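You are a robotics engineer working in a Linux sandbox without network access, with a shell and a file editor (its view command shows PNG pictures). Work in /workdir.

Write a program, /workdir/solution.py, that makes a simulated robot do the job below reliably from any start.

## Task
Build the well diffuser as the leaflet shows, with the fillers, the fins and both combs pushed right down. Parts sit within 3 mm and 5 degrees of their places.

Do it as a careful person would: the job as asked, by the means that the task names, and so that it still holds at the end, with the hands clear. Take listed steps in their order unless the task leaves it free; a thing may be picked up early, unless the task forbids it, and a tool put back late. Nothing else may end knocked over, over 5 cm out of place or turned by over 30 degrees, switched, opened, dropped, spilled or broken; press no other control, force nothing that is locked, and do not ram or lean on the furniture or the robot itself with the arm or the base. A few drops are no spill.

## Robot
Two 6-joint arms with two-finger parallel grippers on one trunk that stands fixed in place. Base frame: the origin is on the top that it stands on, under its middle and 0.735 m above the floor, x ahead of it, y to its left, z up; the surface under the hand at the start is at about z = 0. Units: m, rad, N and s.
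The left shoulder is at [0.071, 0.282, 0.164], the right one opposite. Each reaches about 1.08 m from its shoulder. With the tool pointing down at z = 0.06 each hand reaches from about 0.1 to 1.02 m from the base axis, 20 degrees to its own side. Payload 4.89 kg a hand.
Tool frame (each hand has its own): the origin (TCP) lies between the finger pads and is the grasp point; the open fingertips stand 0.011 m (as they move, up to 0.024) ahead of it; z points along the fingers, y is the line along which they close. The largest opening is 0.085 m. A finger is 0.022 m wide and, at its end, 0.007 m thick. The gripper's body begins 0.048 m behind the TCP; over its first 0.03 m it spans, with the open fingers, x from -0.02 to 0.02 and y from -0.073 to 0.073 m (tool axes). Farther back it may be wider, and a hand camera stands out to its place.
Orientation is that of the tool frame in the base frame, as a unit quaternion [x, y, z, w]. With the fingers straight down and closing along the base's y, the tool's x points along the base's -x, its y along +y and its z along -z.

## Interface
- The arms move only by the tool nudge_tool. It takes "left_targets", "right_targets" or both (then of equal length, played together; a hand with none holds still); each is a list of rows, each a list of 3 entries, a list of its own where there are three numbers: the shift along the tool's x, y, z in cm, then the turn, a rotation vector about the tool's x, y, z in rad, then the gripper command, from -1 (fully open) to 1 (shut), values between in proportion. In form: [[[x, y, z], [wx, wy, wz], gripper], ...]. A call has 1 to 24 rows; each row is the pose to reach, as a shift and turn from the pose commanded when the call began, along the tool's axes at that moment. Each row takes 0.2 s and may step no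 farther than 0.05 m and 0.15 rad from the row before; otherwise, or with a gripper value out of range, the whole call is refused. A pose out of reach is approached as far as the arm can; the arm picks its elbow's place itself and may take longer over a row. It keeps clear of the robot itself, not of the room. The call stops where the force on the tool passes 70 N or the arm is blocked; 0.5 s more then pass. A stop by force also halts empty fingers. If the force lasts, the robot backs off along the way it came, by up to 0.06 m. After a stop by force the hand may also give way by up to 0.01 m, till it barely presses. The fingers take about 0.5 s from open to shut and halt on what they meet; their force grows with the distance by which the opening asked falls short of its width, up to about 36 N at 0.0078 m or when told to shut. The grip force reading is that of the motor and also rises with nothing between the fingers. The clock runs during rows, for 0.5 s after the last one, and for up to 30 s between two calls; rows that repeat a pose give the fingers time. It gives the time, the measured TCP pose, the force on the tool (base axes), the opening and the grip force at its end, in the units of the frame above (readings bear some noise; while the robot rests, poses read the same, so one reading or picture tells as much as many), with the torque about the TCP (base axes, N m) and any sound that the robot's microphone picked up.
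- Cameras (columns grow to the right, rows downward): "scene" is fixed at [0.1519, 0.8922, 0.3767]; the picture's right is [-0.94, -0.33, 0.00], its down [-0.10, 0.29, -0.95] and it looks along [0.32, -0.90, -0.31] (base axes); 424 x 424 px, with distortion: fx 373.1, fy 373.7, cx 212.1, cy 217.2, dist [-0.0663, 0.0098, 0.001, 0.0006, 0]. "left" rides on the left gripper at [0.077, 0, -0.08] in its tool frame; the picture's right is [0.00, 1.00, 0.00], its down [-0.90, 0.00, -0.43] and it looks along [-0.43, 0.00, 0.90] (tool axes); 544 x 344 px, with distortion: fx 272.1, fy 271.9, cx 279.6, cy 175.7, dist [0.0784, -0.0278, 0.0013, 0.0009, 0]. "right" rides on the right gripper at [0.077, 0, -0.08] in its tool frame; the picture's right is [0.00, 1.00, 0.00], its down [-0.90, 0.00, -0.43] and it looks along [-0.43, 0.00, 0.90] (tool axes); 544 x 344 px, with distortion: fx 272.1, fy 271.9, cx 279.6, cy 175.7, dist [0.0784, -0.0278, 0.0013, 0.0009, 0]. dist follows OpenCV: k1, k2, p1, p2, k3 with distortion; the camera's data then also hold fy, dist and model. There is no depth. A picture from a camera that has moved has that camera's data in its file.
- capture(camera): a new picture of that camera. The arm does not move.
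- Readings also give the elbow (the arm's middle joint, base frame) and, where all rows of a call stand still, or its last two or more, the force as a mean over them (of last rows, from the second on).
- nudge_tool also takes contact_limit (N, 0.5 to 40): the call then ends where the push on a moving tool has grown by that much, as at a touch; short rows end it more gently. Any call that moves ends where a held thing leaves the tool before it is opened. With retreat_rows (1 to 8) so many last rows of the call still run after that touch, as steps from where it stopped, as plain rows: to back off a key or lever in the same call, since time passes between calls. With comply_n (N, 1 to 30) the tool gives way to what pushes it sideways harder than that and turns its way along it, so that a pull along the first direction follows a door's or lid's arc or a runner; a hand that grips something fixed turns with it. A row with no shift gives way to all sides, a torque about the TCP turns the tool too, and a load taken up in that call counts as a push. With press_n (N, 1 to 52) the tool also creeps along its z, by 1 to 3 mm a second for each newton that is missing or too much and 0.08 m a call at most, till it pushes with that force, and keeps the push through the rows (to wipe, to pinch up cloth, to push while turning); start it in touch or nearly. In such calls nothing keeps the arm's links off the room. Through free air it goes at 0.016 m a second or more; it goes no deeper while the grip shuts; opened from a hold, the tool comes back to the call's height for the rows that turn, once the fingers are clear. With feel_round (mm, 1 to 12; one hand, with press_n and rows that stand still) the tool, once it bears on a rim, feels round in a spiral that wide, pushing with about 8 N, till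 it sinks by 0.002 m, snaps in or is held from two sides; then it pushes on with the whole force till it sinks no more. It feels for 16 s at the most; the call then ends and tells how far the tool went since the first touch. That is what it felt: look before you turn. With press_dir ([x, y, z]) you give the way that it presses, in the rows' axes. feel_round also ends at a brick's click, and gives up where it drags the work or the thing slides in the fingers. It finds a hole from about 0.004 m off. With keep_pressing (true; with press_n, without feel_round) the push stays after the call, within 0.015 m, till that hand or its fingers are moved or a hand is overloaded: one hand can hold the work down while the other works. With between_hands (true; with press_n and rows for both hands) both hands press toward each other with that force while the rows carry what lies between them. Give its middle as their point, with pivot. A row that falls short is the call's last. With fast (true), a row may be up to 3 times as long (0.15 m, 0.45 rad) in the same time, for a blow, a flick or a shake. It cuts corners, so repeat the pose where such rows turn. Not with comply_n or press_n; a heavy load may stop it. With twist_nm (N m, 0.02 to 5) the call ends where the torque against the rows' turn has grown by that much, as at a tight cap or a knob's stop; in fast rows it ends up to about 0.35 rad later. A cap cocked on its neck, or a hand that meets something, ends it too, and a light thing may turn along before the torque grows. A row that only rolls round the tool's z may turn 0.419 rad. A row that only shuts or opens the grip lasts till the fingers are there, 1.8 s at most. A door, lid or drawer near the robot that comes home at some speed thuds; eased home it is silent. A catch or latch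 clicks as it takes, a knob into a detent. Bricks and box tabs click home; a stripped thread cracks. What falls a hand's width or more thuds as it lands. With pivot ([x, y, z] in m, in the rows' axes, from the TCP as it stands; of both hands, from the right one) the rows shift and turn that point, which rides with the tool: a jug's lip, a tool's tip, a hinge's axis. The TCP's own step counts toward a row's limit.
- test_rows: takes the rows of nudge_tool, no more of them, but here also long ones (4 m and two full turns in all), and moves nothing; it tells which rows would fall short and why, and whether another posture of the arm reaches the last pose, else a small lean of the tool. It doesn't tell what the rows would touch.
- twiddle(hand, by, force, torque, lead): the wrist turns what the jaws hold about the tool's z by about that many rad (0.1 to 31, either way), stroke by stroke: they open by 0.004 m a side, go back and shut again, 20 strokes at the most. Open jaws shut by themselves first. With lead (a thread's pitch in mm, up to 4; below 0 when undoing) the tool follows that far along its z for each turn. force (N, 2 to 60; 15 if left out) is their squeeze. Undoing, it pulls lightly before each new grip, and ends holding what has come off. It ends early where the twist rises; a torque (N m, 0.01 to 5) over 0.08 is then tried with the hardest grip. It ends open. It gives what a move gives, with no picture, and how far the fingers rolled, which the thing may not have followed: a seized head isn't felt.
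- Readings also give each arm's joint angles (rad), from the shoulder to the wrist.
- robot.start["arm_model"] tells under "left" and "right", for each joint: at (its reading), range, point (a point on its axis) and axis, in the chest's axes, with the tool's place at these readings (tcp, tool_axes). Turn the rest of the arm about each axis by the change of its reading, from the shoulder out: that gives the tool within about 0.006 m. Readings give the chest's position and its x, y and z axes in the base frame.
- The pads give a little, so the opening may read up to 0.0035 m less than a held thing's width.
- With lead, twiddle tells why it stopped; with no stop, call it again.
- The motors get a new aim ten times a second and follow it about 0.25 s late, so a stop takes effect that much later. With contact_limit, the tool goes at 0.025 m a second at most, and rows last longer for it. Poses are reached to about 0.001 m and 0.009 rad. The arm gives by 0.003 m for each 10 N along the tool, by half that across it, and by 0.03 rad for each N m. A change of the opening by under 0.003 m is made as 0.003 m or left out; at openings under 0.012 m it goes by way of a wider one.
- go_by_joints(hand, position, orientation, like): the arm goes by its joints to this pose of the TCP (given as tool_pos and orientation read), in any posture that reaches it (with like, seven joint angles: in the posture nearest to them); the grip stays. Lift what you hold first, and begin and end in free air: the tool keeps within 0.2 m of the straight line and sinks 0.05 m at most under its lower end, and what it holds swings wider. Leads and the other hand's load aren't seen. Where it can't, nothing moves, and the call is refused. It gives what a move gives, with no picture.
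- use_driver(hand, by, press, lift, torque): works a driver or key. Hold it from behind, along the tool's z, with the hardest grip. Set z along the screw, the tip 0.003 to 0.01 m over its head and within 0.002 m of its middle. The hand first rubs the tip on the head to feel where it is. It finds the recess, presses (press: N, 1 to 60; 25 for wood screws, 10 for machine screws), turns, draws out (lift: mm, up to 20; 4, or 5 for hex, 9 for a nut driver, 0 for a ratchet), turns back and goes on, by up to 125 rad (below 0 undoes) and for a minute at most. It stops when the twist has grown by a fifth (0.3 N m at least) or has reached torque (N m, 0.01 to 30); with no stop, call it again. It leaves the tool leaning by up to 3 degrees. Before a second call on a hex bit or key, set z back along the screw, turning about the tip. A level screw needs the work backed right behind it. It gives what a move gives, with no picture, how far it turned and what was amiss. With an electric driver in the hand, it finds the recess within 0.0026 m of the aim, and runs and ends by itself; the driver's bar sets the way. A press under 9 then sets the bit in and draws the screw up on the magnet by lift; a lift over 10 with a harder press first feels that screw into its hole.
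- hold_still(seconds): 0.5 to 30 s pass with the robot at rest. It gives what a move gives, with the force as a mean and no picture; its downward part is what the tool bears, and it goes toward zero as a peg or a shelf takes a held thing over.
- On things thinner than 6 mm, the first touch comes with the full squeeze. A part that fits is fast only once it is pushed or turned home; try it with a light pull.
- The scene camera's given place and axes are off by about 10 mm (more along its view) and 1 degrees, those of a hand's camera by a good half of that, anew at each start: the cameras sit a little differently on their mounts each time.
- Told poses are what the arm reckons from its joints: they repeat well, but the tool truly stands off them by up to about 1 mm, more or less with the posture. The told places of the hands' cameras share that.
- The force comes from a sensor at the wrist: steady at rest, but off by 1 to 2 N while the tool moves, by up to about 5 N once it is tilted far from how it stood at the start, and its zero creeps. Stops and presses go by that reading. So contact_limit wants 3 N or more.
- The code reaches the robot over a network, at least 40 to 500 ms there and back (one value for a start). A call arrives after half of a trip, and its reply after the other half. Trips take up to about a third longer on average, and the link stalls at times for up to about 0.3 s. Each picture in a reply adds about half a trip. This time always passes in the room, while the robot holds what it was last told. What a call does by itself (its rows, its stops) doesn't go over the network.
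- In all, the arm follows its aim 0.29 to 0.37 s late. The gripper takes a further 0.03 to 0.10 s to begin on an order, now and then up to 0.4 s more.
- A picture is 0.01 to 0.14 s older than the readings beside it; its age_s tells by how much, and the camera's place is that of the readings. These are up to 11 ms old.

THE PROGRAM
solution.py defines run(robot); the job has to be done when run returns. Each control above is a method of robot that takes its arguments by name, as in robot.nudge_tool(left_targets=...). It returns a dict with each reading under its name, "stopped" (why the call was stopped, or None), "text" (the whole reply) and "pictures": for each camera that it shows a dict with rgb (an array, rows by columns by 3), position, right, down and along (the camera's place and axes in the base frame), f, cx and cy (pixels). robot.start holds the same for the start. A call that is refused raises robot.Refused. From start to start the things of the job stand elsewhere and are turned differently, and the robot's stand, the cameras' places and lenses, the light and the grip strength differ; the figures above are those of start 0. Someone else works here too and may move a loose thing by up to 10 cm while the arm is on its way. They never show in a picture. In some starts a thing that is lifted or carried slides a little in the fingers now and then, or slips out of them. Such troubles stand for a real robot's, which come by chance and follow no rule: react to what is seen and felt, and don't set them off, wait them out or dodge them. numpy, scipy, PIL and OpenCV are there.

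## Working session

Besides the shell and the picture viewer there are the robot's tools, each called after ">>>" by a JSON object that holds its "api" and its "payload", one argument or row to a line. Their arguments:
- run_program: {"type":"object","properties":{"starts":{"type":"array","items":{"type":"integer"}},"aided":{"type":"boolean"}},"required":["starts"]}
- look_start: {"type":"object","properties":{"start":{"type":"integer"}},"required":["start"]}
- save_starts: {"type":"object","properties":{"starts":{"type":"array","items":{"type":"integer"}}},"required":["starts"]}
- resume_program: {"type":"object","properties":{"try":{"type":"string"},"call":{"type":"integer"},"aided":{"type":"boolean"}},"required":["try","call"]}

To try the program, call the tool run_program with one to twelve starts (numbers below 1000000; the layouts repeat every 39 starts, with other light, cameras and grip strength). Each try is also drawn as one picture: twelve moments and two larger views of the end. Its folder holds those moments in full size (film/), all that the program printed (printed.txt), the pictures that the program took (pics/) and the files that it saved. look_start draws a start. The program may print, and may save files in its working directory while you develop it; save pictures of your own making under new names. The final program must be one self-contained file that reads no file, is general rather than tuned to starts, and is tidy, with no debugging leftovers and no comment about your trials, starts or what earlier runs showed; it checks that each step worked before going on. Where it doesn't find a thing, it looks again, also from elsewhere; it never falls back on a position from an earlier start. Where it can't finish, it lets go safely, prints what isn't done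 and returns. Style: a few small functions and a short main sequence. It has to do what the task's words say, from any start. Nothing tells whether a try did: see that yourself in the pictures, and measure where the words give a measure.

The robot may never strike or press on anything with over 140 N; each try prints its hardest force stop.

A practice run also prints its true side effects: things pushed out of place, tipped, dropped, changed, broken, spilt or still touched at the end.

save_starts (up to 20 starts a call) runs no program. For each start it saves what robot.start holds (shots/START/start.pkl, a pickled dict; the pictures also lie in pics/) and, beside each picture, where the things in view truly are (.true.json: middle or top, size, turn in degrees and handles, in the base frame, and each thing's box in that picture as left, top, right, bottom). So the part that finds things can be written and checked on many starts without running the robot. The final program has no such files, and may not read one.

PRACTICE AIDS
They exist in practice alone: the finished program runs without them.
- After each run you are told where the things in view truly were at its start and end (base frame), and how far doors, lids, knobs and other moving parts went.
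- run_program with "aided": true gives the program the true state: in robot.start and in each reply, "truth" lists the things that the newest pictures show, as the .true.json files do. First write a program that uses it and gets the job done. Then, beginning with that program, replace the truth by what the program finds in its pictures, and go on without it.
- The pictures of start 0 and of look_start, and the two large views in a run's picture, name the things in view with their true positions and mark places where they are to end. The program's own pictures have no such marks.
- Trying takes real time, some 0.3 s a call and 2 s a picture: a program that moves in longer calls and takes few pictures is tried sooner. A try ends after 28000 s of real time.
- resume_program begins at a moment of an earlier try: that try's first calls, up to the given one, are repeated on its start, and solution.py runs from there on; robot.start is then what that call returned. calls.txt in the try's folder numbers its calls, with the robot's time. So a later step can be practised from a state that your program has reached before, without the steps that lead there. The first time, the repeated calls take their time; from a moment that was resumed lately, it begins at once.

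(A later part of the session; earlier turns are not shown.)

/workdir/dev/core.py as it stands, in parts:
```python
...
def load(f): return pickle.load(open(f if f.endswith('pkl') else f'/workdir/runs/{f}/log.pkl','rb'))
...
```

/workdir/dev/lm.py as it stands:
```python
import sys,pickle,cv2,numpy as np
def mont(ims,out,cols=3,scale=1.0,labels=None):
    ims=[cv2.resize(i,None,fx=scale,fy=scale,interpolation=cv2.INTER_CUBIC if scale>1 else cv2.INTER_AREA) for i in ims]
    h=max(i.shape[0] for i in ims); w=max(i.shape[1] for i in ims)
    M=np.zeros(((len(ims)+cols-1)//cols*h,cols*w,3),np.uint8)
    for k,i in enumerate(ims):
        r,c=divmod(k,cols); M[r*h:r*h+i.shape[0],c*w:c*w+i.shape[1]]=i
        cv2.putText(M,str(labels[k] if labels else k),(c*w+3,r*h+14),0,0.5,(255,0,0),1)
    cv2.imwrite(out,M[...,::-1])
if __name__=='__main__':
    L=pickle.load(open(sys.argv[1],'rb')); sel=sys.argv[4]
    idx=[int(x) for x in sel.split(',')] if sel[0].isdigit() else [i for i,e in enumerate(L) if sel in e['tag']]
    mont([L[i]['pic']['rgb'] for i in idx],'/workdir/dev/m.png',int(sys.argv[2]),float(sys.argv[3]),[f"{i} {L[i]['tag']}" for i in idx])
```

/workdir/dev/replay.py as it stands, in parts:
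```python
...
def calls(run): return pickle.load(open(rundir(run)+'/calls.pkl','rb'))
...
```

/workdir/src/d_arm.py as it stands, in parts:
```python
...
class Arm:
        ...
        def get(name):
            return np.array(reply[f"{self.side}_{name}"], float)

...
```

```bash
cd /workdir; cat src/f_job.py; ls dev runs | head -120; cat dev/build.sh dev/trace.py
```

```text
# ---------------------------------------------------------------- taking a part

LOOK_BACK = 0.09
FLIP = flat(0, 0, 0, np.pi)


def approach_opening(part):
    return part.size[1] + 0.01


def grips(bench, part, home, leans):
    """Tool poses in the part's frame that leave the hand room at both ends of the carry, the plainest first."""
    height, opening = part.size[2], approach_opening(part)
    usual = {"fin": -0.016, "comb": -0.068}.get(part.kind, 0.0)
    offsets = (usual, 0.0, -usual) if part.kind == "comb" else (usual, usual + 0.03, usual - 0.03)
    for lean in leans:
        for offset in offsets:
            tips = [height / 2 - depth + 0.011 * abs(np.sin(lean)) for depth in (min(0.02, height - 0.008), 0.0135, 0.0105)]
            deep_first = [hand_down((offset, 0, tip), 0, lean) @ shift(z=-FINGERTIP) for tip in tips]
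            fitting = [grip for grip in deep_first if bench.hand_room(bench.board @ home @ grip, opening) > 0.001]
            free = [[turn @ grip for grip in fitting if bench.hand_room(part.place @ turn @ grip, opening, part) > 0.002]
                    for turn in (np.eye(4), FLIP)]
            yield [some[0] for some in free if some]


def hover_over(bench, part, target):
    """The part's pose just above everything on the board."""
    clear = max(box.corners()[:, 2].max() for box in bench.assembly() + dowels(bench.board))
    return raised(target, clear + 0.012 - (target[2, 3] - part.size[2] / 2))


def twist(arm, T):
    return abs(wrap(yaw_of(T) - arm.heading(T)))


def choose_grip(bench, arm, part, home, leans):
    """A grip with which this arm can both take the part and put it in its place."""
    for either_way in grips(bench, part, home, leans):
        for grip in sorted(either_way, key=lambda grip: twist(arm, part.place @ grip)):
            take = part.place @ grip
            if not bench.way_to(arm, backed_off(take, LOOK_BACK), beyond=[take, raised(take, 0.025)], without=part):
                continue
            for side in sorted((home, home @ FLIP), key=lambda side: twist(arm, bench.board @ side @ grip)):
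                target = bench.board @ side
                if bench.way_to(arm, hover_over(bench, part, target) @ grip, beyond=[target @ grip]):
                    return grip, side
    return None


def plan(bench, part, home):
    """The arm and the grip for a part: upright if that can be done, else leaning."""
    arms = sorted(bench.arms, key=lambda arm: max(np.linalg.norm(arm.base - T[:2, 3]) for T in (part.place, bench.board))
                  + np.linalg.norm(arm.base - part.place[:2, 3]))
    for arm, leans, turn in [(arms[0], (0, 0.25, 0.5), 1.3), (arms[1], (0, 0.25), 1.3), (arms[0], (0.75, -0.25), 1.3),
                             (arms[1], (0, 0.25, 0.5, -0.25), 2.4)]:
        if np.linalg.norm(arm.base - part.place[:2, 3]) < 1 and bench.calibrate(arm):
            bench.take_over(arm, turn)
            choice = choose_grip(bench, arm, part, home, leans)
            if choice:
                return arm, *choice
    raise Stuck(f"the {part.kind} is out of reach")


def holds(arm, part):
    return -0.002 < arm.width - part.size[1] < 0.0015


def squared(held):
    """A part's pose in the hand once the fingers have centred it."""
    place = pose((held.place[0, 3], 0, held.place[2, 3]), (0, np.arctan2(held.place[0, 2], held.place[2, 2]), 0))
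    return Part(held.kind, place @ FLIP if held.place[1, 1] < 0 else place)


def let_go(arm, part):
    arm.fingers(approach_opening(part))
    arm.move(backed_off(arm.aim, LOOK_BACK))


def take(bench, arm, part, grip):
    """Look at the part from above, grip it and lift it; gives its pose in the hand, or None."""
    arm.opening = approach_opening(part)
    if not bench.travel(arm, backed_off(part.place @ grip, LOOK_BACK)) or not bench.sight_part(arm.look(), part):
        return None
    goal = part.place @ grip
    arm.settle(backed_off(goal, 0.03))
    if arm.move(goal, pace=0.004, contact_limit=7):
        arm.fingers(0)
        note("gripped", arm.width)  #D
        if holds(arm, part):
            held = squared(part.moved(inv(arm.tool)))
            bench.loose.remove(part)
            arm.move(raised(arm.aim, 0.025), pace=0.012)
            return held
    let_go(arm, part)
    return None


# ---------------------------------------------------------------- putting it in

def carry(bench, arm, held, side):
    """Bring a part over its place and measure both; gives its pose in the hand, or None if it is gone."""
    for _ in range(4):
        board = bench.board
        hover = hover_over(bench, held, board @ side) @ inv(held.place)
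        there = bench.travel(arm, hover @ shift(-0.008), 0.15 if np.linalg.norm((arm.tool - hover)[:2, 3]) < 0.03 else TRAVEL_HEIGHT, held)
        view = arm.look()
        if not holds(arm, held):
            return None
        if not there:
            raise Stuck(f"the {held.kind} cannot be carried to the board")
        if not bench.sight_board(view, [held.moved(view.tool)]):
            bench.find_board(arm, held)
        elif np.abs(apply(board @ side, CORNERS * held.size) - apply(bench.board @ side, CORNERS * held.size)).max() < 0.003:
            truth(arm, held)  #D
            return fit_held(view, held)[0]
    raise Stuck("the board does not stay in sight")


def feed_fin(bench, arm, held, target):
    """Lower a fin past its filler, one corner first; slide that corner to the groove's end and level the fin."""
    def at(along, aside, height, tilt=0.04):
        corner = shift(held.size[0] / 2, 0, -held.size[2] / 2)
        return target @ shift(along, aside, height - GROOVE_FLOOR) @ corner @ pose(turn=(0, tilt, 0)) @ inv(held.place @ corner)

    fillers = [box for box in bench.assembly()[1:] if not box.thin]
    guide = min(fillers, key=lambda box: box.distance(target[:3, 3] + (0, 0, 0.015)) + 9 * box.distance(target[:3, 3] - (0, 0, 0.015)))
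    top, away = guide.corners()[:, 2].max(), -0.002 * np.sign(apply(inv(target), guide.place[:3, 3])[1])
    sway = [at(-0.003, 0.0012 * (-1) ** k, BOARD_TOP - 0.001 * k) for k in range(4)]
    arm.settle(at(-0.003, away, top + 0.004))
    return (arm.move(at(-0.003, away, top - 0.009), at(-0.003, 0, top - 0.009), at(-0.003, 0, 0.019), pace=0.003, contact_limit=10)
            and arm.move(*sway, at(-0.003, 0, 0.015), pace=0.0009, contact_limit=12)
            and arm.move(at(0.0015, 0, 0.015), at(0.0015, 0, 0.015, 0), at(0.001, 0, 0.012, 0), pace=0.0012, contact_limit=12))


def insert(bench, arm, held, target):
    """Lower a held part into its place and push it home; False if it stays too high."""
    goal = target @ inv(held.place)
    if held.kind == "fin":
        fed = feed_fin(bench, arm, held, target)
        note("  fed", fed, "left %.1f" % ((arm.tool - goal)[2, 3] * 1e3))  #D
        if not fed:
            return False
    else:
        arm.settle(raised(goal, 0.069 if held.thin else 0.019))
    arm.move(goal, pace=0.002, contact_limit=7)
    note("  lowered", arm.stopped is not None, "off", (arm.tool - goal)[:3, 3] * 1e3, arm.force)  #D
    if (arm.tool - goal)[2, 3] > 0.004 and held.kind != "fin":
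        arm.push(10, feel_round=4)
        note("  felt", arm.stopped, "off", (arm.tool - goal)[:3, 3] * 1e3, arm.force)  #D
    if (arm.tool - goal)[2, 3] < 0.004:
        arm.push(11)
        note("  pushed", arm.stopped, "off", (arm.tool - goal)[:3, 3] * 1e3, arm.force)  #D
    return (arm.tool - goal)[2, 3] < 0.0025


def put(bench, arm, held, side):
    """Carry a part to its place, push it home and let go; False if it was lost on the way."""
    for _ in range(4):
        found = carry(bench, arm, held, side)
        if found is None:
            return False
        held = found
        if insert(bench, arm, held, bench.board @ side):
            let_go(arm, held)
            return True
        arm.move(raised(arm.aim, hover_over(bench, held, bench.board @ side)[2, 3] - (arm.aim @ held.place)[2, 3]), pace=0.008)
    raise Stuck(f"a {held.kind} does not go in")


def sits(bench, view, kind, side):
    """Whether a picture shows a part in its place."""
    bench.sight_board(view, [Part(kind, bench.board @ side)])
    part = Part(kind, bench.board @ side)
    place, share, _ = fit_part(view, part, (0.002, 0.002, 1e-6, 1e-6, 1e-6, 0.01), bench.assembly()[1:], 0.006)
    note("check", share, (inv(part.place) @ place)[:2, 3] * 1e3, yaw_of(inv(part.place) @ place) * 1e3)  #D
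    return share > 0.4 and np.linalg.norm((place - part.place)[:2, 3]) < 0.0025


def install(bench, kind, home):
    """Bring a part of this kind to its place, starting anew after a mishap."""
    for _ in range(5):
        if not any(part.kind == kind for part in bench.loose):
            bench.search(kind)
        part = min((part for part in bench.loose if part.kind == kind),
                   key=lambda part: np.linalg.norm((part.place - bench.board)[:2, 3]))
        arm, grip, side = plan(bench, part, home)
        note("==", kind, arm.side, "at", part.place[:2, 3], "grip", grip[:3, 3], grip[0, 2])  #D
        held = take(bench, arm, part, grip)
        if held is None:
            bench.search(kind, part.place[:3, 3])
        elif not put(bench, arm, held, side):
            raise Stuck("dropped")
        elif sits(bench, arm.look(), kind, side):
            bench.fitted.append(Part(kind, home))
            return
        else:
            bench.loose.append(Part(kind, bench.board @ side))
    raise Stuck(f"a {kind} could not be put in")


def run(robot):
    bench = Bench(robot)
    try:
        bench.survey()
        for kind, home in LEAFLET:
            install(bench, kind, home)
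    except Stuck as why:
        print("Not finished:", why)
dev:
build.sh
cal1.py
col.py
col2.py
core.py
held.pkl
held.py
lay.py
layouts.py
lib0.py
lib1.py
lm.py
m.png
m2.png
m_left.png
m_right.png
mont.py
mounts.pkl
n.sh
pr.sh
replay.py
resume.py
s.sh
strip.py
sub.py
t1.py
t2.py
t3.py
t4.py
t5.py
t6.py
t7.py
t8.py
t9.py
trace.py
x1.py
x2.py
x3.py

runs:
004_start7
005_start7
006_start7
007_start7
008_start7
009_start7
010_start10
010_start19
010_start4
011_start1
011_start11
011_start15
011_start22
011_start26
011_start43
011_start49
011_start6
011_start8
012_start2
013_start7
014_start7
015_start7
016_start7
017_start7
018_start7
019_start7
020_start7
021_start7
022_start7
023_start0
023_start4
023_start5
023_start9
#!/bin/bash
# build.sh [extra.py] : development build with notes and recording;  build.sh final : clean build
cd /workdir
if [ "$1" = final ]; then cat src/[a-z]_*.py | grep -v '#D$' > solution.py
else cat src/[a-z]_*.py $1 dev/trace.py > solution.py; fi
python3 -m py_compile solution.py && wc -l solution.py


import pickle as _pk, zlib as _z, traceback as _tb
_run = run
_CALLS = []; _NOTES = []; _ECHO = False
def note(*a):
    def f(x):
        if isinstance(x, np.ndarray): return np.array2string(x, precision=3 if np.abs(x).max() < 1.0 and x.size<4 else 1, suppress_small=True)
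        if isinstance(x, (float, np.floating)): return '%.3g' % x
        return str(x)
    _NOTES.append(' '.join(['[%d]' % len(_CALLS), *map(f, a)]))
    if _ECHO: print(_NOTES[-1])
def truth(arm, held):
    T = [t for t in _CALLS[-1][2].get('truth', []) if held.kind.split()[-1] in t['name']]
    if T:
        t = min(T, key=lambda t: np.linalg.norm(t['centre'] - arm.tool[:3, 3])); P = arm.tool @ held.place
        note('true in hand', apply(inv(P), t['centre']) * 1e3, 'tilt', t['tilt'])
class _Proxy:
    def __init__(self, robot): self._r = robot; self.start = robot.start; self.Refused = robot.Refused
    def __getattr__(self, name):
        def call(**kw):
            try: r = getattr(self._r, name)(**kw)
            except self.Refused as e:
                _CALLS.append((name, kw, ('refused', str(e)))); note('REFUSED', name, str(e)[:150]); raise
            _CALLS.append((name, kw, r))
            t = r.get('text', '')
            for line in t.split('\n'):
                if any(w in line for w in ('sound', 'thud', 'click', 'left the', 'slipped', 'heard')): note('TEXT', line[:200])
            return r
        return call
def run(robot):
    try: _run(_Proxy(robot))
    except Exception: print(_tb.format_exc())
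    finally: open('notes.txt', 'w').write('\n'.join(_NOTES) + '\n'); _pk.dump((robot.start, _CALLS), open('calls.pkl', 'wb'))
```

```bash
cd /workdir; cat dev/sub.py dev/replay.py dev/resume.py dev/held.py dev/t8.py dev/t9.py dev/s.sh dev/n.sh dev/x3.py dev/strip.py; nproc; free -g; ls runs/023_start9 runs/023_start9/film | head -40
```

```text
def sub(f,a,b):
    f='/workdir/src/'+f if '/' not in f else f
    s=open(f).read(); assert s.count(a)==1,(f,a,s.count(a)); open(f,'w').write(s.replace(a,b))
def swap(f,start,end,b):
    """replace from the line that starts with start up to (not including) end"""
    f='/workdir/src/'+f
    s=open(f).read(); assert s.count(start)==1,(start,s.count(start)); i=s.index(start); j=s.index(end,i+len(start)) if end else len(s)
    open(f,'w').write(s[:i]+b+s[j:])
"""replay(run, source=None): feed a run's recorded replies to the program; returns its namespace and bench"""
import pickle,glob,numpy as np,sys,os
from lm import mont
np.set_printoptions(precision=2,suppress=True,linewidth=200)
class End(BaseException): pass
def rundir(run): return sorted(glob.glob(f'/workdir/runs/*{run}'))[-1] if run else sorted(glob.glob('/workdir/runs/*'))[-1]
def calls(run): return pickle.load(open(rundir(run)+'/calls.pkl','rb'))
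def source(): return ''.join(open(f).read() for f in sorted(glob.glob('/workdir/src/[a-z]_*.py')))
def replay(run,until=None,current=False,echo=False,patch=None):
    st,C=calls(run); ns={}
    src=source() if current else open(rundir(run)+'/solution.py').read().split('import pickle as _pk')[0]
    exec(compile(src,'sol','exec'),ns)
    class R:
        start=st; i=0
        class Refused(Exception): pass
        def __getattr__(s,name):
            def call(**kw):
                if R.i>=(until or len(C)): raise End()
                n,k,r=C[R.i]; R.i+=1
                if n!=name: print('diverged at',R.i,n,name); raise End()
                if isinstance(r,tuple): raise R.Refused(r[1])
                return r
            return call
    ns['note']=(lambda *a:print(f'[{R.i}]',*a)) if echo else (lambda *a:None)
    ns['R']=R
    V=ns['View'].__init__
    def init(s,p,*a): V(s,p,*a); s.rgb=p['rgb']; s.call=R.i; ns['views'][R.i]=s
    ns['views']={}; ns['View'].__init__=init
    B=ns['Bench'].__init__
    def binit(s,*a): B(s,*a); ns['bench']=s
    ns['Bench'].__init__=binit
    if patch: patch(ns)
    try: ns['run'](R())
    except End as e:
        tb=sys.exc_info()[2]; ns['frames']={}
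        while tb: ns['frames'][tb.tb_frame.f_code.co_name]=dict(tb.tb_frame.f_locals); tb=tb.tb_next
    return ns
def tests(run,a,b):
    for i,(n,kw,r) in enumerate(calls(run)[1],1):
        if a<=i<=b:
            s=list(kw)[0][:1]
            if n=='test_rows': print(i,s,len(list(kw.values())[0]),r['text'][27:170] if isinstance(r,dict) else r)
            elif n=='nudge_tool': print(i,s,'move',r[list(kw)[0][:-8]+'_tool_pos'],r['stopped'] or '')
def pics(run,idx,cols=3,scale=1):
    C=calls(run)[1]; P=[(i,list(C[i-1][2]['pictures'].values())[0]['rgb']) for i in idx if C[i-1][0]=='capture']
    mont([p for _,p in P],'/workdir/dev/m.png',cols,scale,[i for i,_ in P])
"""resume.py run call extra.py : build solution.py whose resumed(robot) gives the bench as it was at that call"""
import sys,subprocess
from replay import *
run,call,extra=sys.argv[1],int(sys.argv[2]),sys.argv[3]
ns=replay(run,until=call); b=ns['bench']
def pack(x):
    if isinstance(x,np.ndarray): return f'np.array({x.tolist()})'
    if isinstance(x,ns['Part']): return f'Part({x.kind!r},{pack(x.place)})'
    if isinstance(x,ns['Box']): return f'Box({pack(x.size)},{pack(x.place)})'
    if isinstance(x,(list,tuple)): return '['+','.join(map(pack,x))+']'
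    if isinstance(x,dict): return '{'+','.join(f'{k!r}:{pack(v)}' for k,v in x.items())+'}'
    if isinstance(x,np.generic): return repr(x.item())
    return repr(x)
st=calls(run)[0]
src='\n\ndef resumed(robot):\n    start=robot.start; robot.start=dict(start,arm_model=%s)\n    bench=Bench(robot)\n'%pack({s:{'point':[list(st['arm_model'][s]['point'][0])]} for s in ('left','right')})
src+='    bench.__dict__.update(%s)\n'%pack({k:v for k,v in b.__dict__.items() if k!='arms'})
for i,a in enumerate(b.arms): src+='    bench.arms[%d].__dict__.update(%s)\n'%(i,pack({k:v for k,v in a.__dict__.items() if k!='robot'}))
src+='    return bench\n'
open('/tmp/extra.py','w').write(src+open(extra).read())
subprocess.run(['/workdir/dev/build.sh','/tmp/extra.py'])
"""collect in-hand pictures: list of dict(run, call, pic, mount, width, held kind/place, truth in tool frame)"""
from replay import *
import cv2,sys
def collect(run):
    got=[]
    def patch(ns):
        f=ns['fit_held']; ns['truth']=lambda *a:None; ns['_CALLS']=[(0,0,{'text':''})]
        def g(view,held,*a):
            r=C[view.call-1][2]; T=[t for t in r.get('truth',[]) if held.kind.split()[-1] in t['name']]
            t=min(T,key=lambda t:np.linalg.norm(t['centre']-view.tool[:3,3])) if T else None
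            got.append(dict(run=run,call=view.call,pic=list(r['pictures'].values())[0],mount=view.mount,kind=held.kind,place=held.place,truth=t,board=ns['bench'].board))
            return f(view,held,*a)
        ns['fit_held']=g
    C=calls(run)[1]; replay(run,patch=patch); return got
if __name__=='__main__':
    D=pickle.load(open('held.pkl','rb')) if os.path.exists('held.pkl') else []
    for r in sys.argv[1:]: D+=collect(r)
    pickle.dump(D,open('held.pkl','wb')); print(len(D))
from replay import *
import cv2
N={}; exec(source(),N); N['note']=lambda *a:None
D=pickle.load(open('held.pkl','rb'))
def show(v,h,crop=(0,230,245,315),k=3,dots=True):
    im=cv2.resize(v.rgb,None,fx=k,fy=k,interpolation=cv2.INTER_CUBIC); p=N['Part'](h.kind,v.tool@h.place,True)
    S=p.own_edges(N['apply'](N['inv'](p.place),v.eye))
    c=int(v.project(N['apply'](v.tool,[0.05,0,0.01]))[0])
    for u in v.project(N['apply'](p.place,S[:,:3]))[::2]: 
        if dots: cv2.circle(im,tuple(np.round((u+0.5)*k-0.5).astype(int)),1,(0,255,255),-1)
    return im[crop[0]*k:crop[1]*k,(c-28)*k:(c+28)*k]
def get(d):
    v=N['View'](d['pic'],d['mount'],N['KINDS'][d['kind']][0][1]); v.rgb=d['pic']['rgb']; return v,N['Part'](d['kind'],d['place'])
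if __name__=='__main__':
    S=[d for d in D if (d['run'][-1]=='0' and d['kind']=='fin') or (d['kind']=='comb' and d['call'] in(483,409,444))]+[d for d in D if d['kind']=='fin' and d['run'][-1] in '49'][::8]
    mont([show(*get(d)) for d in S],'m.png',10,1,[f"{d['run'][-1]}:{d['call']}" for d in S])
from t8 import *
g=N
for d in D:
    v,h=get(d)
    if d['kind']=='comb':   # put the prior where the truth says, lengthwise
        t=g['apply'](g['inv'](v.tool@h.place),d['truth']['centre']); h.place=h.place@g['shift'](t[0]*(d['truth']['tilt']==0)-0.002*(d['truth']['tilt']>0))
    f,s=g['fit_held'](v,h); ch=g['inv'](h.place)@f.place; pads=g['apply'](g['inv'](h.place),(0,0,0.013))
    t=g['apply'](g['inv'](v.tool@f.place),d['truth']['centre'])*1e3
    print(d['run'][-1],d['call'],d['kind'][:4],'%.2f'%s,((g['apply'](ch,pads)-pads)*1e3).round(1),'%.0f'%(g['turn_of'](ch)[1]*1e3),'| err',t.round(1),'tilt',d['truth']['tilt'])
#!/bin/bash
# s.sh N : short digest of all runs of batch N
for d in /workdir/runs/$1_*/; do echo "$(basename $d): $(grep -c '\] check' $d/notes.txt) checks, $(wc -l < $d/calls.txt) calls; $(tr '\n' ' ' < $d/printed.txt | tail -c 200)"; done
#!/bin/bash
# n.sh [run] : notes of a run (newest by default)
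d=${1:-$(ls -d /workdir/runs/*/ | tail -1)}; [ -d "$d" ] || d=$(ls -d /workdir/runs/*$1 | tail -1); sed 's/  */ /g; s/\[ /[/g; s/ \]/]/g' $d/notes.txt | cut -c1-170

def run(robot):
    bench = resumed(robot)
    kind, home = LEAFLET[5]
    part = min((part for part in bench.loose if part.kind == kind), key=lambda part: np.linalg.norm((part.place - bench.board)[:2, 3]))
    arm, grip, side = plan(bench, part, home)
    def look(tag):
        arm.look(); T = [t for t in _CALLS[-1][2].get('truth', []) if 'fin' in t['name']]
        t = min(T, key=lambda t: np.linalg.norm(t['centre'] - arm.tool[:3, 3]))
        note(tag, arm.width, apply(inv(arm.tool), t['centre']) * 1e3, t['tilt'], t['foot_top_z'], arm.tool[:3,3])
    arm.opening = approach_opening(part)
    bench.travel(arm, backed_off(part.place @ grip, LOOK_BACK)); bench.sight_part(arm.look(), part)
    goal = part.place @ grip
    arm.settle(backed_off(goal, 0.03))
    arm.move(goal, pace=0.004, contact_limit=6)
    look("open")
    arm.fingers(0)
    look("gripped")
    held = centred(part.moved(inv(arm.tool))); bench.loose.remove(part)
    arm.move(raised(arm.aim, 0.025), pace=0.012)
    look("lifted")
    robot.hold_still(seconds=10)
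    look("waited")
    bench.travel(arm, hover_over(bench, held, bench.board @ side) @ inv(held.place), load=held)
    look("carried")
    robot.hold_still(seconds=10)
    look("waited")
import sys
from replay import *
C=calls(sys.argv[1])[1]
idx=[i for i,c in enumerate(C,1) if c[0]=='capture']
if len(sys.argv)>2: idx=[int(x) for x in sys.argv[2].split(',')]
ims=[list(C[i-1][2]['pictures'].values())[0]['rgb'] for i in idx]
mont([im[30:230,245:305] for im in ims],'m.png',len(idx),3,idx)
2
               total        used        free      shared  buff/cache   available
Mem:               3           0           3           0           0           3
Swap:              0           0           0
runs/023_start9:
calls.pkl
calls.txt
film
film.png
notes.txt
pics
printed.txt
solution.py

runs/023_start9/film:
00_0s.png
01_36s.png
02_75s.png
03_100s.png
04_146s.png
05_203s.png
06_283s.png
07_391s.png
08_540s.png
09_635s.png
10_755s.png
11_853s.png
```

View /workdir/start0/pics/000_scene.png

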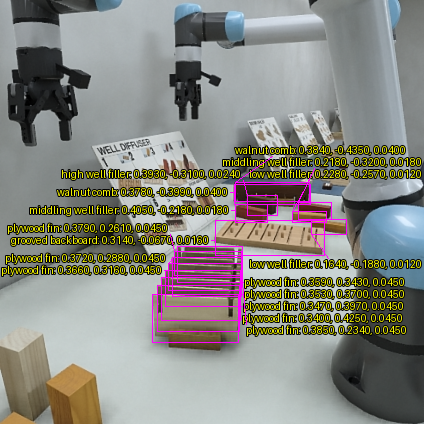

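```bash
cd /workdir; dev/n.sh 023_start9 | grep -v 'calibrating\|sighting\|board' | tail -90
```

```text
[314] true in hand [-1.3 0.3 -2.8] tilt 3
[314] held 0.809 change [-1.2 -0.2 1.4] [0. 31.6 -0.] +- [0.5 1.4 5.8 0.]
[321] fed True left 5.4
[322] lowered True off [0.1 0.1 3.2] [-0.9 -1.1 0.2]
[323] pushed None off [0.1 -0.3 2.6] [-5.4 -0.5 10.2]
[327] true in hand [0.5 0.6 -2.5] tilt 0
[327] held 0.809 change [0.118 0.041 -0.376] [-0. -11.7 -0.] +- [0.4 1.4 5.4 0.]
[334] fed True left 4.3
[335] lowered False off [0.9 -0.4 2.1] [0.9 1.2 5.5]
[336] pushed None off [0.8 -0.3 2.] [-1.5 0.7 10.6]
[339] check 0.804 [0.679 -0.399] -1.02
[341] == fin left at [0.4 0.377] grip [-0.016 0. 0.04] 1.22e-16
[344] part fin 0.817 0.961 [0.2 0.1 2.9] [-0.812 0.437] 7.05
[350] gripped 0.0039
[354] true in hand [-0.848 0.523 0.418] tilt 0
[354] held 0.851 change [-1.4 -0.3 2.4] [0. -11.5 -0.] +- [0.4 1.4 5.2 0.]
[359] fed True left 4.1
[360] lowered True off [0.1 -0.3 2.5] [-0.2 -0.4 0.7]
[361] pushed None off [0.6 -0.5 2.4] [-5.1 0.1 11.]
[364] check 0.824 [0.617 -0.372] -3.61
[366] == fin left at [0.391 0.403] grip [-0.016 0. 0.04] 1.22e-16
[369] part fin 0.81 0.882 [0.2 0.1 4.] [-1.2 0.5] 6.84
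[375] gripped 0.0039
[379] true in hand [-0.8 0.526 0.448] tilt 0
[379] held 0.844 change [0.306 -0.151 -0.499] [0. 2.1 0.] +- [0.5 1.6 6.1 0.]
[383] fed True left 3.8
[384] lowered False off [0.965 -0.286 -0.547] [-0.7 0.8 0.2]
[385] pushed None off [1.1 -0.3 -0.9] [-0.3 0.8 9.6]
[388] check 0.843 [-0.465 -0.534] 6.42
[395] == comb right at [0.304 -0.418] grip [0.068 -0. 0.036] -1.22e-16
[398] part comb 0.708 0.869 [0.2 0.1 1.1] [1.5 -0.5] 9.47
[404] gripped 0.006
[409] true in hand [-2.9 0.4 -0.7] tilt 0
[409] held 0.731 change [5.7 -0. 3.] [-0. 83.1 -0.] +- [1.9 6.1 56.5 0.]
[411] lowered True off [-0.9 0.4 35.5] [0.2 -0.5 0.8]
[412] 3, 1.637, -1.066]
right_elbow: [0.1099, -0.379, 0.584]
right joints allow a turn about the tool's z of: [4.014, -1.92]
the right tool went since the first touch: [0.0002, 0.0002, -0.0009]
chest position: [-0.0001, 0.0002, 0.1641]
chest axes: [[1.0, 0.0, 0.0001], [0.0, 1.0, 0.0], [-0.0001, 0.0, 1.0]]
[412] felt None off [-0.4 0.7 34.3] [-2.3 -0.9 7.5]
[416] true in hand [-7.8 0.2 -3.2] tilt 0
[416] held 0.719 change [-7.4 0. -2.2] [0. -8.4 -0.] +- [0.2 3.1 3.8 0.]
[421] lowered False off [0.208 0.285 0.471] [-0.6 0.8 0.6]
[422] pushed None off [0.408 0.285 0.371] [-2.5 -1.3 10.2]
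[425] check 0.927 [-0.782 0.117] -2.02
[429] == comb right at [0.319 -0.451] grip [0.068 -0. 0.036] -1.22e-16
[433] part comb 0.692 0.831 [0.2 0.1 1.7] [2. -0.8] 8.33
[439] gripped 0.006
[444] true in hand [-1.7 0.8 -6.2] tilt 5
[444] held 0.794 change [5.1 -0.1 1.8] [0. -11.2 0.] +- [0.3 2.5 6.7 0.]
[448] lowered True off [-0.1 0. 34.1] [-0.2 0.2 0.]
[449] 2.211, 1.566, -0.93]
right_elbow: [0.038, -0.429, 0.588]
right joints allow a turn about the tool's z of: [4.014, -2.094]
the right tool went since the first touch: [0.0, 0.0007, -0.0009]
chest position: [-0.0001, 0.0002, 0.1641]
chest axes: [[1.0, 0.0, 0.0001], [0.0, 1.0, 0.0], [-0.0001, 0.0, 1.0]]
[449] felt None off [-0.2 0.8 33.2] [3. -3.6 6.2]
[453] true in hand [-8.7 0.9 -1.2] tilt 0
[453] held 0.893 change [1. -0. 1.3] [0. 47. 0.] +- [1.6 4.6 46.5 0.]
[458] lowered True off [0.2 0.9 34.5] [-0.3 -0.2 -0.1]
[459] 18, 1.6, -0.935]
right_elbow: [0.046, -0.4219, 0.5888]
right joints allow a turn about the tool's z of: [3.84, -2.094]
the right tool went since the first touch: [0.0003, 0.0006, -0.0008]
chest position: [-0.0001, 0.0002, 0.1641]
chest axes: [[1.0, 0.0, 0.0001], [0.0, 1.0, 0.0], [-0.0001, 0.0, 1.0]]
[459] felt None off [0.7 0.8 33.4] [2.9 -1.9 6.9]
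[463] true in hand [-9.6 1. -1.1] tilt 0
[463] held 0.891 change [0.036 0.011 0.98] [0. 43.8 0.] +- [1.2 3.6 38.6 0.]
[468] lowered True off [0.4 0.2 34.] [-0.6 0. 0.]
[469] 1.635, -0.894]
right_elbow: [0.0511, -0.4182, 0.5891]
right joints allow a turn about the tool's z of: [3.84, -2.094]
the right tool went since the first touch: [-0.0002, 0.0005, -0.0007]
chest position: [-0.0001, 0.0002, 0.1641]
chest axes: [[1.0, 0.0, 0.0001], [0.0, 1.0, 0.0], [-0.0001, 0.0, 1.0]]
[469] felt None off [0.4 1. 33.3] [2.6 -2.8 7.6]
[473] true in hand [-8.4 1.1 -1.7] tilt 0
[473] held 0.933 change [-3.9 0. -0.4] [0. -14.7 -0.] +- [0.1 2.3 3.8 0.]
[478] lowered True off [0.2 -0.2 32.8] [0.4 0. -0.1]
[479] 1.628, -0.942]
right_elbow: [0.0471, -0.4221, 0.5891]
right joints allow a turn about the tool's z of: [3.84, -2.094]
the right tool went since the first touch: [-0.0006, 0.0002, -0.0007]
chest position: [-0.0001, 0.0002, 0.1641]
chest axes: [[1.0, 0.0, 0.0001], [0.0, 1.0, 0.0], [-0.0001, 0.0, 1.0]]
[479] felt None off [-0.2 0.2 32.] [5.7 -0.4 5.5]
```

```bash
cd /workdir/dev; python3 t9.py; python3 t8.py
```

```text
0 65 low  0.90 [-0.8  0.4 -1. ] 8 | err [ 0.7 -0.9  0.9] tilt 0
0 90 low  0.98 [-0.   0.1 -0.5] 19 | err [ 0.4 -0.7  0.8] tilt 0
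0 112 midd 0.88 [-0.8  0.3 -1.5] 11 | err [ 0.8 -1.1  1.5] tilt 0
0 150 midd 1.00 [0.5 0.2 0.3] 35 | err [ 0.5 -0.3  0.6] tilt 0
0 174 high 0.91 [-0.6  0.3 -0.8] 6 | err [ 0.4 -1.3  0.5] tilt 0
0 197 fin 0.64 [ 1.9 -0.3 -6.9] 13 | err [-2.   0.3  6.8] tilt 0
0 220 fin 0.69 [ 1.4 -0.4 -6.2] 12 | err [-2.7  0.2  6.7] tilt 0
0 245 fin 0.78 [ 1.8 -0.4 -6.5] 13 | err [-2.  -0.3  7.3] tilt 0
0 270 fin 0.67 [-0.3 -0.4 -0.7] -2 | err [-0.9 -0.6  1.1] tilt 0
0 294 fin 0.80 [-0.7 -0.6  2.1] -10 | err [ 0.2 -0.2 -2.5] tilt 0
4 81 low  0.84 [ 1.1  0.1 -1.4] -11 | err [-1.4  0.4  1.3] tilt 0
4 110 low  0.92 [-0.2 -0.2 -0.6] 21 | err [0.5 0.3 0.4] tilt 0
4 133 midd 0.88 [-0.6 -0.1 -1.9] -12 | err [0.8 0.5 1.9] tilt 0
4 196 midd 0.98 [ 0.3 -0.2 -0.2] 23 | err [0.5 0.5 0.3] tilt 0
4 222 high 0.88 [-0.6 -0.3 -1.5] 17 | err [ 0.6 -0.5  1.5] tilt 1
4 247 fin 0.81 [-0.6 -0.1 -1.1] -3 | err [0.3 0.3 1.3] tilt 0
4 273 fin 0.82 [-0.4 -0.1 -0.8] -3 | err [0.4 0.2 1. ] tilt 0
4 282 fin 0.95 [ 0.3 -0.   1. ] -8 | err [1.8 0.2 3. ] tilt 0
4 309 fin 0.75 [-0.5 -0.1 -0.8] -3 | err [ 0.6 -0.3  1.5] tilt 0
4 319 fin 0.81 [ 0.9 -0.   2.6] -3 | err [ 0.8 -0.4  0.8] tilt 0
4 343 fin 0.80 [ 0.8 -0.1  2.6] 5 | err [-0.2  0.5 -3. ] tilt 1
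4 353 fin 0.93 [-0.3  0.  -0.9] 8 | err [ 0.6  0.4 -1.9] tilt 1
4 379 fin 0.91 [-0.9 -0.1 -1.8] -4 | err [ 1.1 -0.4  1.7] tilt 0
4 404 fin 0.84 [-0.6 -0.1 -1.5] -5 | err [ 0.8 -0.   1.6] tilt 0
4 430 fin 0.91 [-0.4 -0.1 -1.1] -0 | err [ 0.7 -0.4  1.2] tilt 0
4 455 fin 0.93 [-0.9 -0.  -3.2] -11 | err [ 1.5 -0.2  3. ] tilt 0
4 483 comb 0.79 [-0.  -0.3  1. ] -1 | err [-0.   0.5 -1.1] tilt 0
9 65 low  0.83 [ 0.9 -0.2 -1. ] -12 | err [-0.1  0.3  1.2] tilt 0
9 86 low  0.78 [-0.6  0.  -0.4] 4 | err [-0.2  0.   0.1] tilt 0
9 107 midd 0.85 [-1.1  0.  -5.1] 10 | err [ 0.2 -0.2  0.9] tilt 1
9 145 midd 0.90 [-0.3  0.   0.3] -34 | err [ 0.2 -0.1  1. ] tilt 0
9 166 high 0.78 [ 0.6 -0.1 -1.2] -6 | err [-1.   0.2  1.5] tilt 0
9 190 fin 0.86 [-0.9 -0.3  2.3] -10 | err [ 0.8  0.6 -2.1] tilt 0
9 214 fin 0.80 [-0.4 -0.1 -1.5] 67 | err [ 0.3  0.6 -2.6] tilt 5
9 238 fin 0.79 [ 0.2 -0.1 -0.4] 2 | err [-0.5  0.2  0.2] tilt 0
9 263 fin 0.75 [ 0.7 -0.1 -1. ] 4 | err [-0.6  0.4  1.8] tilt 0
9 289 fin 0.73 [-0.4 -0.2  0.4] 39 | err [-0.1  0.5 -2.5] tilt 3
9 314 fin 0.82 [-1.1 -0.2  1.3] 32 | err [ 0.8  0.6 -3.6] tilt 3
9 327 fin 0.82 [ 0.1  0.  -0.4] -12 | err [ 0.   0.6 -2.3] tilt 0
9 354 fin 0.84 [-1.4 -0.3  2.3] -11 | err [ 0.2  0.8 -2. ] tilt 0
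9 379 fin 0.86 [ 0.3 -0.1 -0.5] 2 | err [-1.   0.7  0.9] tilt 0
9 409 comb 0.78 [ 1.2 -0.  -0.8] -42 | err [-2.   0.4  3.1] tilt 0
9 416 comb 0.68 [-0.5  0.   0.2] 61 | err [ 1.9  0.2 -7.7] tilt 0
9 444 comb 0.80 [ 7.2 -0.1  1.9] -13 | err [-7.2  0.8 -7.1] tilt 5
9 453 comb 0.85 [ 2.7  0.  -0.5] -72 | err [-4.1  0.9  4.6] tilt 0
9 463 comb 0.87 [ 0.1 -0.   1.9] 71 | err [ 1.7  1.  -8. ] tilt 0
9 473 comb 0.94 [-0.5 -0.   1.2] 42 | err [ 1.4  1.1 -5.7] tilt 0
```

```bash
cd /workdir; tail -8 runs/023_start4/calls.txt | cut -c1-200; ls runs/023_start4/film; cd dev; python3 - <<'E'
from replay import *
st,C=calls('023_start4')
for i in range(530,541):
    n,k,r=C[i-1]
    if isinstance(r,dict) and n=='nudge_tool': print(i,n,list(k)[0],r['stopped'],r['right_tool_pos'],r['right_ft_force'],r['right_elbow'],r['right_joint angles'] if 'right_joint angles' in r else '')
    else: print(i,n)
print(C[537][2]['text'])
E
```

```text
534 829.4 s capture
535 829.7 s test_rows
536 833.4 s nudge_tool
537 833.5 s test_rows
538 837.6 s nudge_tool
539 837.8 s test_rows
540 841.5 s nudge_tool
541 841.6 s capture
00_0s.png
01_41s.png
02_68s.png
03_110s.png
04_157s.png
05_193s.png
06_280s.png
07_346s.png
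08_477s.png
09_656s.png
10_732s.png
11_842s.png
530 nudge_tool right_targets None [0.3331, -0.8324, 0.4168] [0.4, 0.8, 0.0] [0.065, -0.412, 0.589] [-1.26, -0.014, 0.0, 1.401, 1.374, 1.571, 0.003]
531 nudge_tool right_targets None [0.3237, -0.866, 0.4158] [0.6, 0.3, 0.2] [0.071, -0.4331, 0.5889] [-1.3, 0.037, 0.0, 1.354, 1.388, 1.569, -0.002]
532 test_rows
533 nudge_tool left_targets None [0.3235, -0.866, 0.4159] [0.7, 0.3, 0.3] [0.071, -0.4331, 0.5889] [-1.3, 0.037, 0.0, 1.354, 1.388, 1.569, -0.002]
534 capture
535 test_rows
536 nudge_tool left_targets None [0.3238, -0.8658, 0.4159] [0.6, 0.2, -0.1] [0.071, -0.4331, 0.5889] [-1.299, 0.037, 0.0, 1.354, 1.388, 1.569, -0.002]
537 test_rows
538 nudge_tool right_targets stopped in row 14 (right hand): the arm was blocked (hand on something outside); the commanded pose is now the measured one [0.4747, -0.725, 0.432] [1.1, 2.3, -0.6] [0.1269, -0.4809, 0.5791] [-0.815, 0.215, 0.0, 1.077, 1.047, 1.744, -0.583]
539 test_rows
540 nudge_tool right_targets None [0.4878, -0.6411, 0.439] [0.3, 1.3, 0.0] [0.058, -0.4099, 0.5889] [-0.583, -0.016, 0.0, 1.389, 1.381, 1.922, -1.585]
time: 837.6
left_tool_pos: [0.326, 0.867, 0.4148]
left_orientation: [-0.604, 0.797, 0.002, -0.003]
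left_ft_force: [-0.3, -0.2, -0.8]
left_torque: [0.04, -0.03, 0.03]
left_grip_width: 0.0167
left_grasp_force: 0.1
left_joint angles: [-1.292, 0.042, 0.0, 1.354, 1.393, 1.578, 0.005]
left_elbow: [0.072, 0.4349, 0.5892]
right_tool_pos: [0.4747, -0.725, 0.432]
right_orientation: [0.105, 0.983, 0.012, -0.147]
right_ft_force: [1.1, 2.3, -0.6]
right_torque: [-0.35, 0.16, 0.1]
right_grip_width: 0.016
right_grasp_force: 0.1
right_joint angles: [-0.815, 0.215, 0.0, 1.077, 1.047, 1.744, -0.583]
right_elbow: [0.1269, -0.4809, 0.5791]
right joints allow a turn about the tool's z of: [3.491, -2.443]
the right wrist leant on something, up to 40 N
chest position: [0.0001, 0.0001, 0.1639]
chest axes: [[1.0, 0.0001, 0.0], [-0.0001, 1.0, 0.0], [0.0, 0.0, 1.0]]
hardest press of base, trunk or arm so far: 39 N
stops so far: 1
stopped in row 14 (right hand): the arm was blocked (hand on something outside); the commanded pose is now the measured one
```

View /workdir/runs/023_start4/film.png

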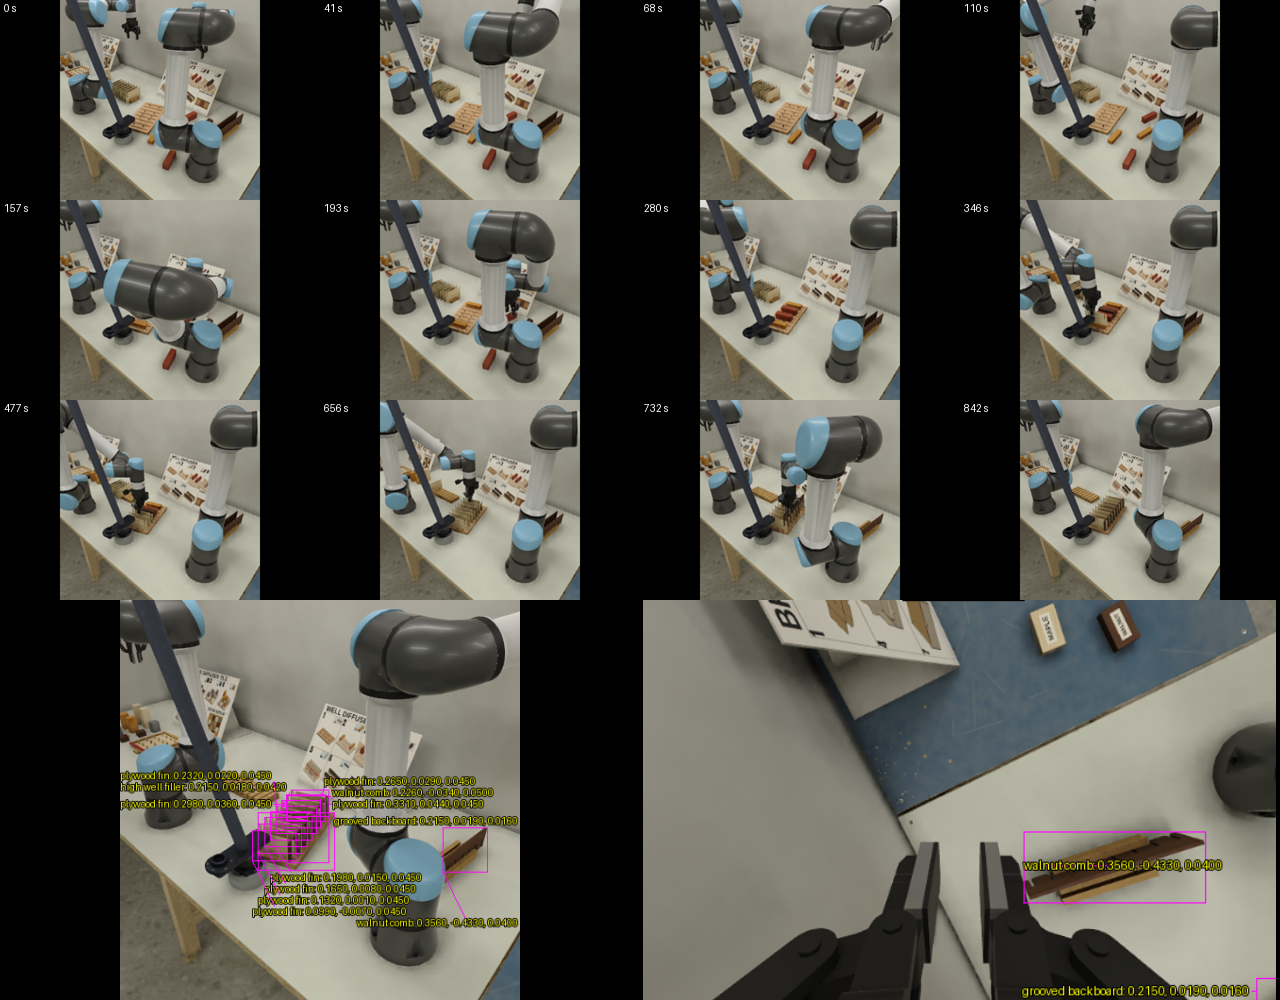

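```bash
cd /workdir; ls shots | tr '\n' ' '; cat dev/layouts.py | head -40; python3 - <<'E'
import pickle,json,glob,numpy as np
for s in range(39):
    st=pickle.load(open(f'/workdir/shots/{s}/start.pkl','rb'))
    T={}
    for f in glob.glob(f'/workdir/shots/{s}/pics/*.true.json'):
        d=json.load(open(f))
        for t in (d if isinstance(d,list) else d.get('things',d)): T[t['name']+str(np.round(t.get('centre',t.get('middle')),2))]=t
    b=[t for k,t in T.items() if 'board' in k]
    xs=[t.get('centre',t.get('middle'))[0] for t in T.values()]
    print(s,np.round(st['left_tool_pos'],2),np.round(st['right_tool_pos'],2),np.round(b[0].get('centre',b[0].get('middle')),2) if b else None,'maxx %.2f'%max(xs), np.round(st['pictures']['scene']['position'],2))
E
```

```text
0 1 10 11 12 13 14 15 16 17 18 19 2 20 21 22 23 24 25 26 27 28 29 3 30 31 32 33 34 35 36 37 38 4 5 6 7 8 9 import json,pickle,numpy as np,glob
def layout(s):
    th={}
    for c in ['scene','left','right']:
        for t in json.load(open(f'/workdir/shots/{s}/pics/000_{c}.true.json'))['things']:
            th[(t['name'],tuple(np.round(t['centre'],2)))]=t
    for f in glob.glob('/workdir/runs/01[01]_start*/log.pkl'):
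        if int(f.split('start')[1].split('/')[0])%39==s:
            L=pickle.load(open(f,'rb'))
            for t in L[0].get('all',[]):
                if not any(u['name']==t['name'] and np.linalg.norm(np.subtract(u['centre'],t['centre']))<0.012 for u in th.values()): th[(t['name'],tuple(np.round(t['centre'],2)))]=t
    return list(th.values())
if __name__=='__main__':
  for s in range(39):
    T=layout(s); st=pickle.load(open(f'/workdir/shots/{s}/start.pkl','rb'))
    def near(name,b):
        P=[np.array(t['centre'][:2])+u*t['size'][0]/2*np.array([np.cos(np.radians(t['yaw'])),np.sin(np.radians(t['yaw']))]) for t in T if name in t['name'] for u in np.linspace(-1,1,9)]
        if not P: return '   -   '
        d=np.array(P)-b; r=np.linalg.norm(d,axis=1); k=r<0.23
        return f'{r.min():.2f}'+(f" az {np.degrees(np.arctan2(d[k,1],d[k,0])).min():.0f}..{np.degrees(np.arctan2(d[k,1],d[k,0])).max():.0f}" if k.any() else '')
    B=[t for t in T if 'board' in t['name']]
    print(s,'n',len(T),'finL',near('fin',(.06,.42)),'finR',near('fin',(.06,-.42)),'comb',near('comb',(.06,-.42)),'B',B and (B[0]['centre'][:2],B[0]['yaw']),'hL %.2f hR %.2f'%(-st['left_joint angles'][0],-st['right_joint angles'][0]), np.round(st['left_tool_pos'],2),np.round(st['right_tool_pos'],2))
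0 [0.66 0.33 0.3 ] [ 0.59 -0.17  0.32] [ 0.31 -0.07  0.02] maxx 0.41 [0.15 0.89 0.38]
1 [0.59 0.5  0.28] [ 0.47 -0.02  0.35] [0.35 0.08 0.02] maxx 0.46 [ 0.05 -0.13  1.12]
2 [0.26 0.29 0.28] [ 0.47 -0.01  0.35] [0.25 0.11 0.02] maxx 0.56 [-0.59 -0.67  1.54]
3 [0.43 0.51 0.35] [0.47 0.09 0.27] [0.19 0.1  0.02] maxx 0.40 [-0.44  0.9   0.95]
4 [0.62 0.47 0.33] [ 0.55 -0.1   0.32] [0.21 0.02 0.02] maxx 0.55 [-0.53 -0.61  0.71]
5 [0.52 0.42 0.25] [ 0.56 -0.08  0.25] [0.25 0.09 0.02] maxx 0.67 [-0.63 -0.66  1.5 ]
6 [0.19 1.06 0.22] [0.47 0.03 0.28] [0.31 0.12 0.02] maxx 0.57 [-0.04  0.28  1.32]
7 [0.55 0.27 0.34] [ 0.57 -0.2   0.35] [ 0.29 -0.    0.02] maxx 0.47 [ 0.01 -0.    1.07]
8 [0.53 0.42 0.33] [ 0.54 -0.14  0.26] [0.3  0.03 0.02] maxx 0.59 [-0.28  1.03  1.5 ]
9 [0.55 0.27 0.25] [ 0.54 -0.13  0.25] [ 0.33 -0.    0.02] maxx 0.60 [-0.01  0.73  1.2 ]
10 [0.62 0.08 0.27] [ 0.35 -0.74  0.26] [ 0.31 -0.15  0.02] maxx 0.46 [-0.47 -1.1   0.84]
11 [0.54 0.16 0.32] [ 0.61 -0.39  0.31] [ 0.26 -0.06  0.02] maxx 0.60 [ 0.06 -0.85  0.62]
12 [0.5  0.25 0.32] [ 0.53 -0.19  0.34] [0.32 0.02 0.02] maxx 0.42 [0.05 0.73 0.62]
13 [0.53 0.49 0.3 ] [ 0.56 -0.02  0.31] [0.35 0.04 0.02] maxx 0.43 [-0.02  0.82  0.73]
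14 [0.58 0.32 0.31] [ 0.59 -0.15  0.3 ] [0.43 0.04 0.02] maxx 0.66 [-0.24  1.42  1.02]
15 [0.55 0.34 0.24] [ 0.55 -0.13  0.28] [0.26 0.03 0.02] maxx 0.42 [0.04 0.18 1.06]
16 [0.31 0.75 0.29] [0.47 0.04 0.3 ] [0.37 0.12 0.02] maxx 0.54 [0.09 0.36 1.18]
17 [0.52 0.22 0.34] [ 0.52 -0.2   0.3 ] [ 0.22 -0.07  0.02] maxx 0.59 [-0.1  -1.12  0.94]
18 [0.55 0.51 0.33] [0.39 0.02 0.34] [0.29 0.1  0.02] maxx 0.50 [-0.06 -0.09  1.06]
19 [ 0.39 -0.02  0.34] [ 0.16 -0.8   0.28] [ 0.34 -0.52  0.02] maxx 0.35 [-0.11  0.39  1.15]
20 [0.47 0.41 0.33] [0.47 0.05 0.28] [0.31 0.11 0.02] maxx 0.43 [-0.06  0.24  1.05]
21 [0.52 0.32 0.26] [ 0.57 -0.23  0.28] [0.31 0.02 0.02] maxx 0.47 [-0.76  1.49  1.36]
22 [0.34 0.74 0.26] [0.47 0.01 0.28] [0.35 0.08 0.02] maxx 0.46 [-0.09  0.01  0.83]
23 [0.45 0.47 0.26] [0.39 0.   0.35] [0.27 0.12 0.02] maxx 0.46 [-0.03  0.12  1.08]
24 [0.59 0.47 0.29] [ 0.55 -0.11  0.28] [0.31 0.04 0.02] maxx 0.41 [-0.37  1.04  0.91]
25 [0.48 0.37 0.33] [ 0.55 -0.13  0.27] [0.24 0.05 0.02] maxx 0.44 [0.1  0.34 1.02]
26 [0.48 0.29 0.32] [ 0.47 -0.09  0.35] [ 0.23 -0.    0.02] maxx 0.52 [-0.47  1.34  1.06]
27 [0.5  0.54 0.28] [0.47 0.04 0.26] [0.21 0.07 0.02] maxx 0.54 [-0.04  0.86  0.78]
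28 [0.49 0.45 0.32] [0.47 0.05 0.24] [0.27 0.14 0.02] maxx 0.47 [-0.21  1.04  1.02]
29 [0.58 0.48 0.3 ] [ 0.55 -0.11  0.31] [0.22 0.04 0.02] maxx 0.60 [-0.34  1.36  1.21]
30 [0.58 0.44 0.28] [ 0.56 -0.04  0.28] [0.21 0.12 0.02] maxx 0.46 [ 0.05 -0.    1.13]
31 [0.46 0.42 0.32] [ 0.56 -0.02  0.24] [0.31 0.11 0.02] maxx 0.52 [-0.04  0.27  1.01]
32 [0.54 0.34 0.3 ] [ 0.62 -0.17  0.31] [0.37 0.02 0.02] maxx 0.51 [0.07 0.8  0.65]
33 [0.65 0.47 0.28] [ 0.61 -0.1   0.25] [0.35 0.07 0.02] maxx 0.49 [-0.12  1.02  0.97]
34 [0.49 0.5  0.35] [ 0.56 -0.01  0.3 ] [0.31 0.1  0.02] maxx 0.44 [0.07 0.16 1.09]
35 [0.5  0.36 0.26] [ 0.47 -0.07  0.25] [0.21 0.04 0.02] maxx 0.51 [-0.32  0.92  1.53]
36 [0.68 0.43 0.27] [ 0.55 -0.1   0.3 ] [0.34 0.03 0.02] maxx 0.40 [-0.41  1.36  1.03]
37 [0.48 0.38 0.3 ] [ 0.56 -0.05  0.25] [0.22 0.02 0.02] maxx 0.47 [-0.01  0.05  1.11]
38 [0.44 0.41 0.31] [ 0.56 -0.02  0.27] [0.28 0.1  0.02] maxx 0.61 [-0.41 -0.66  1.53]
```

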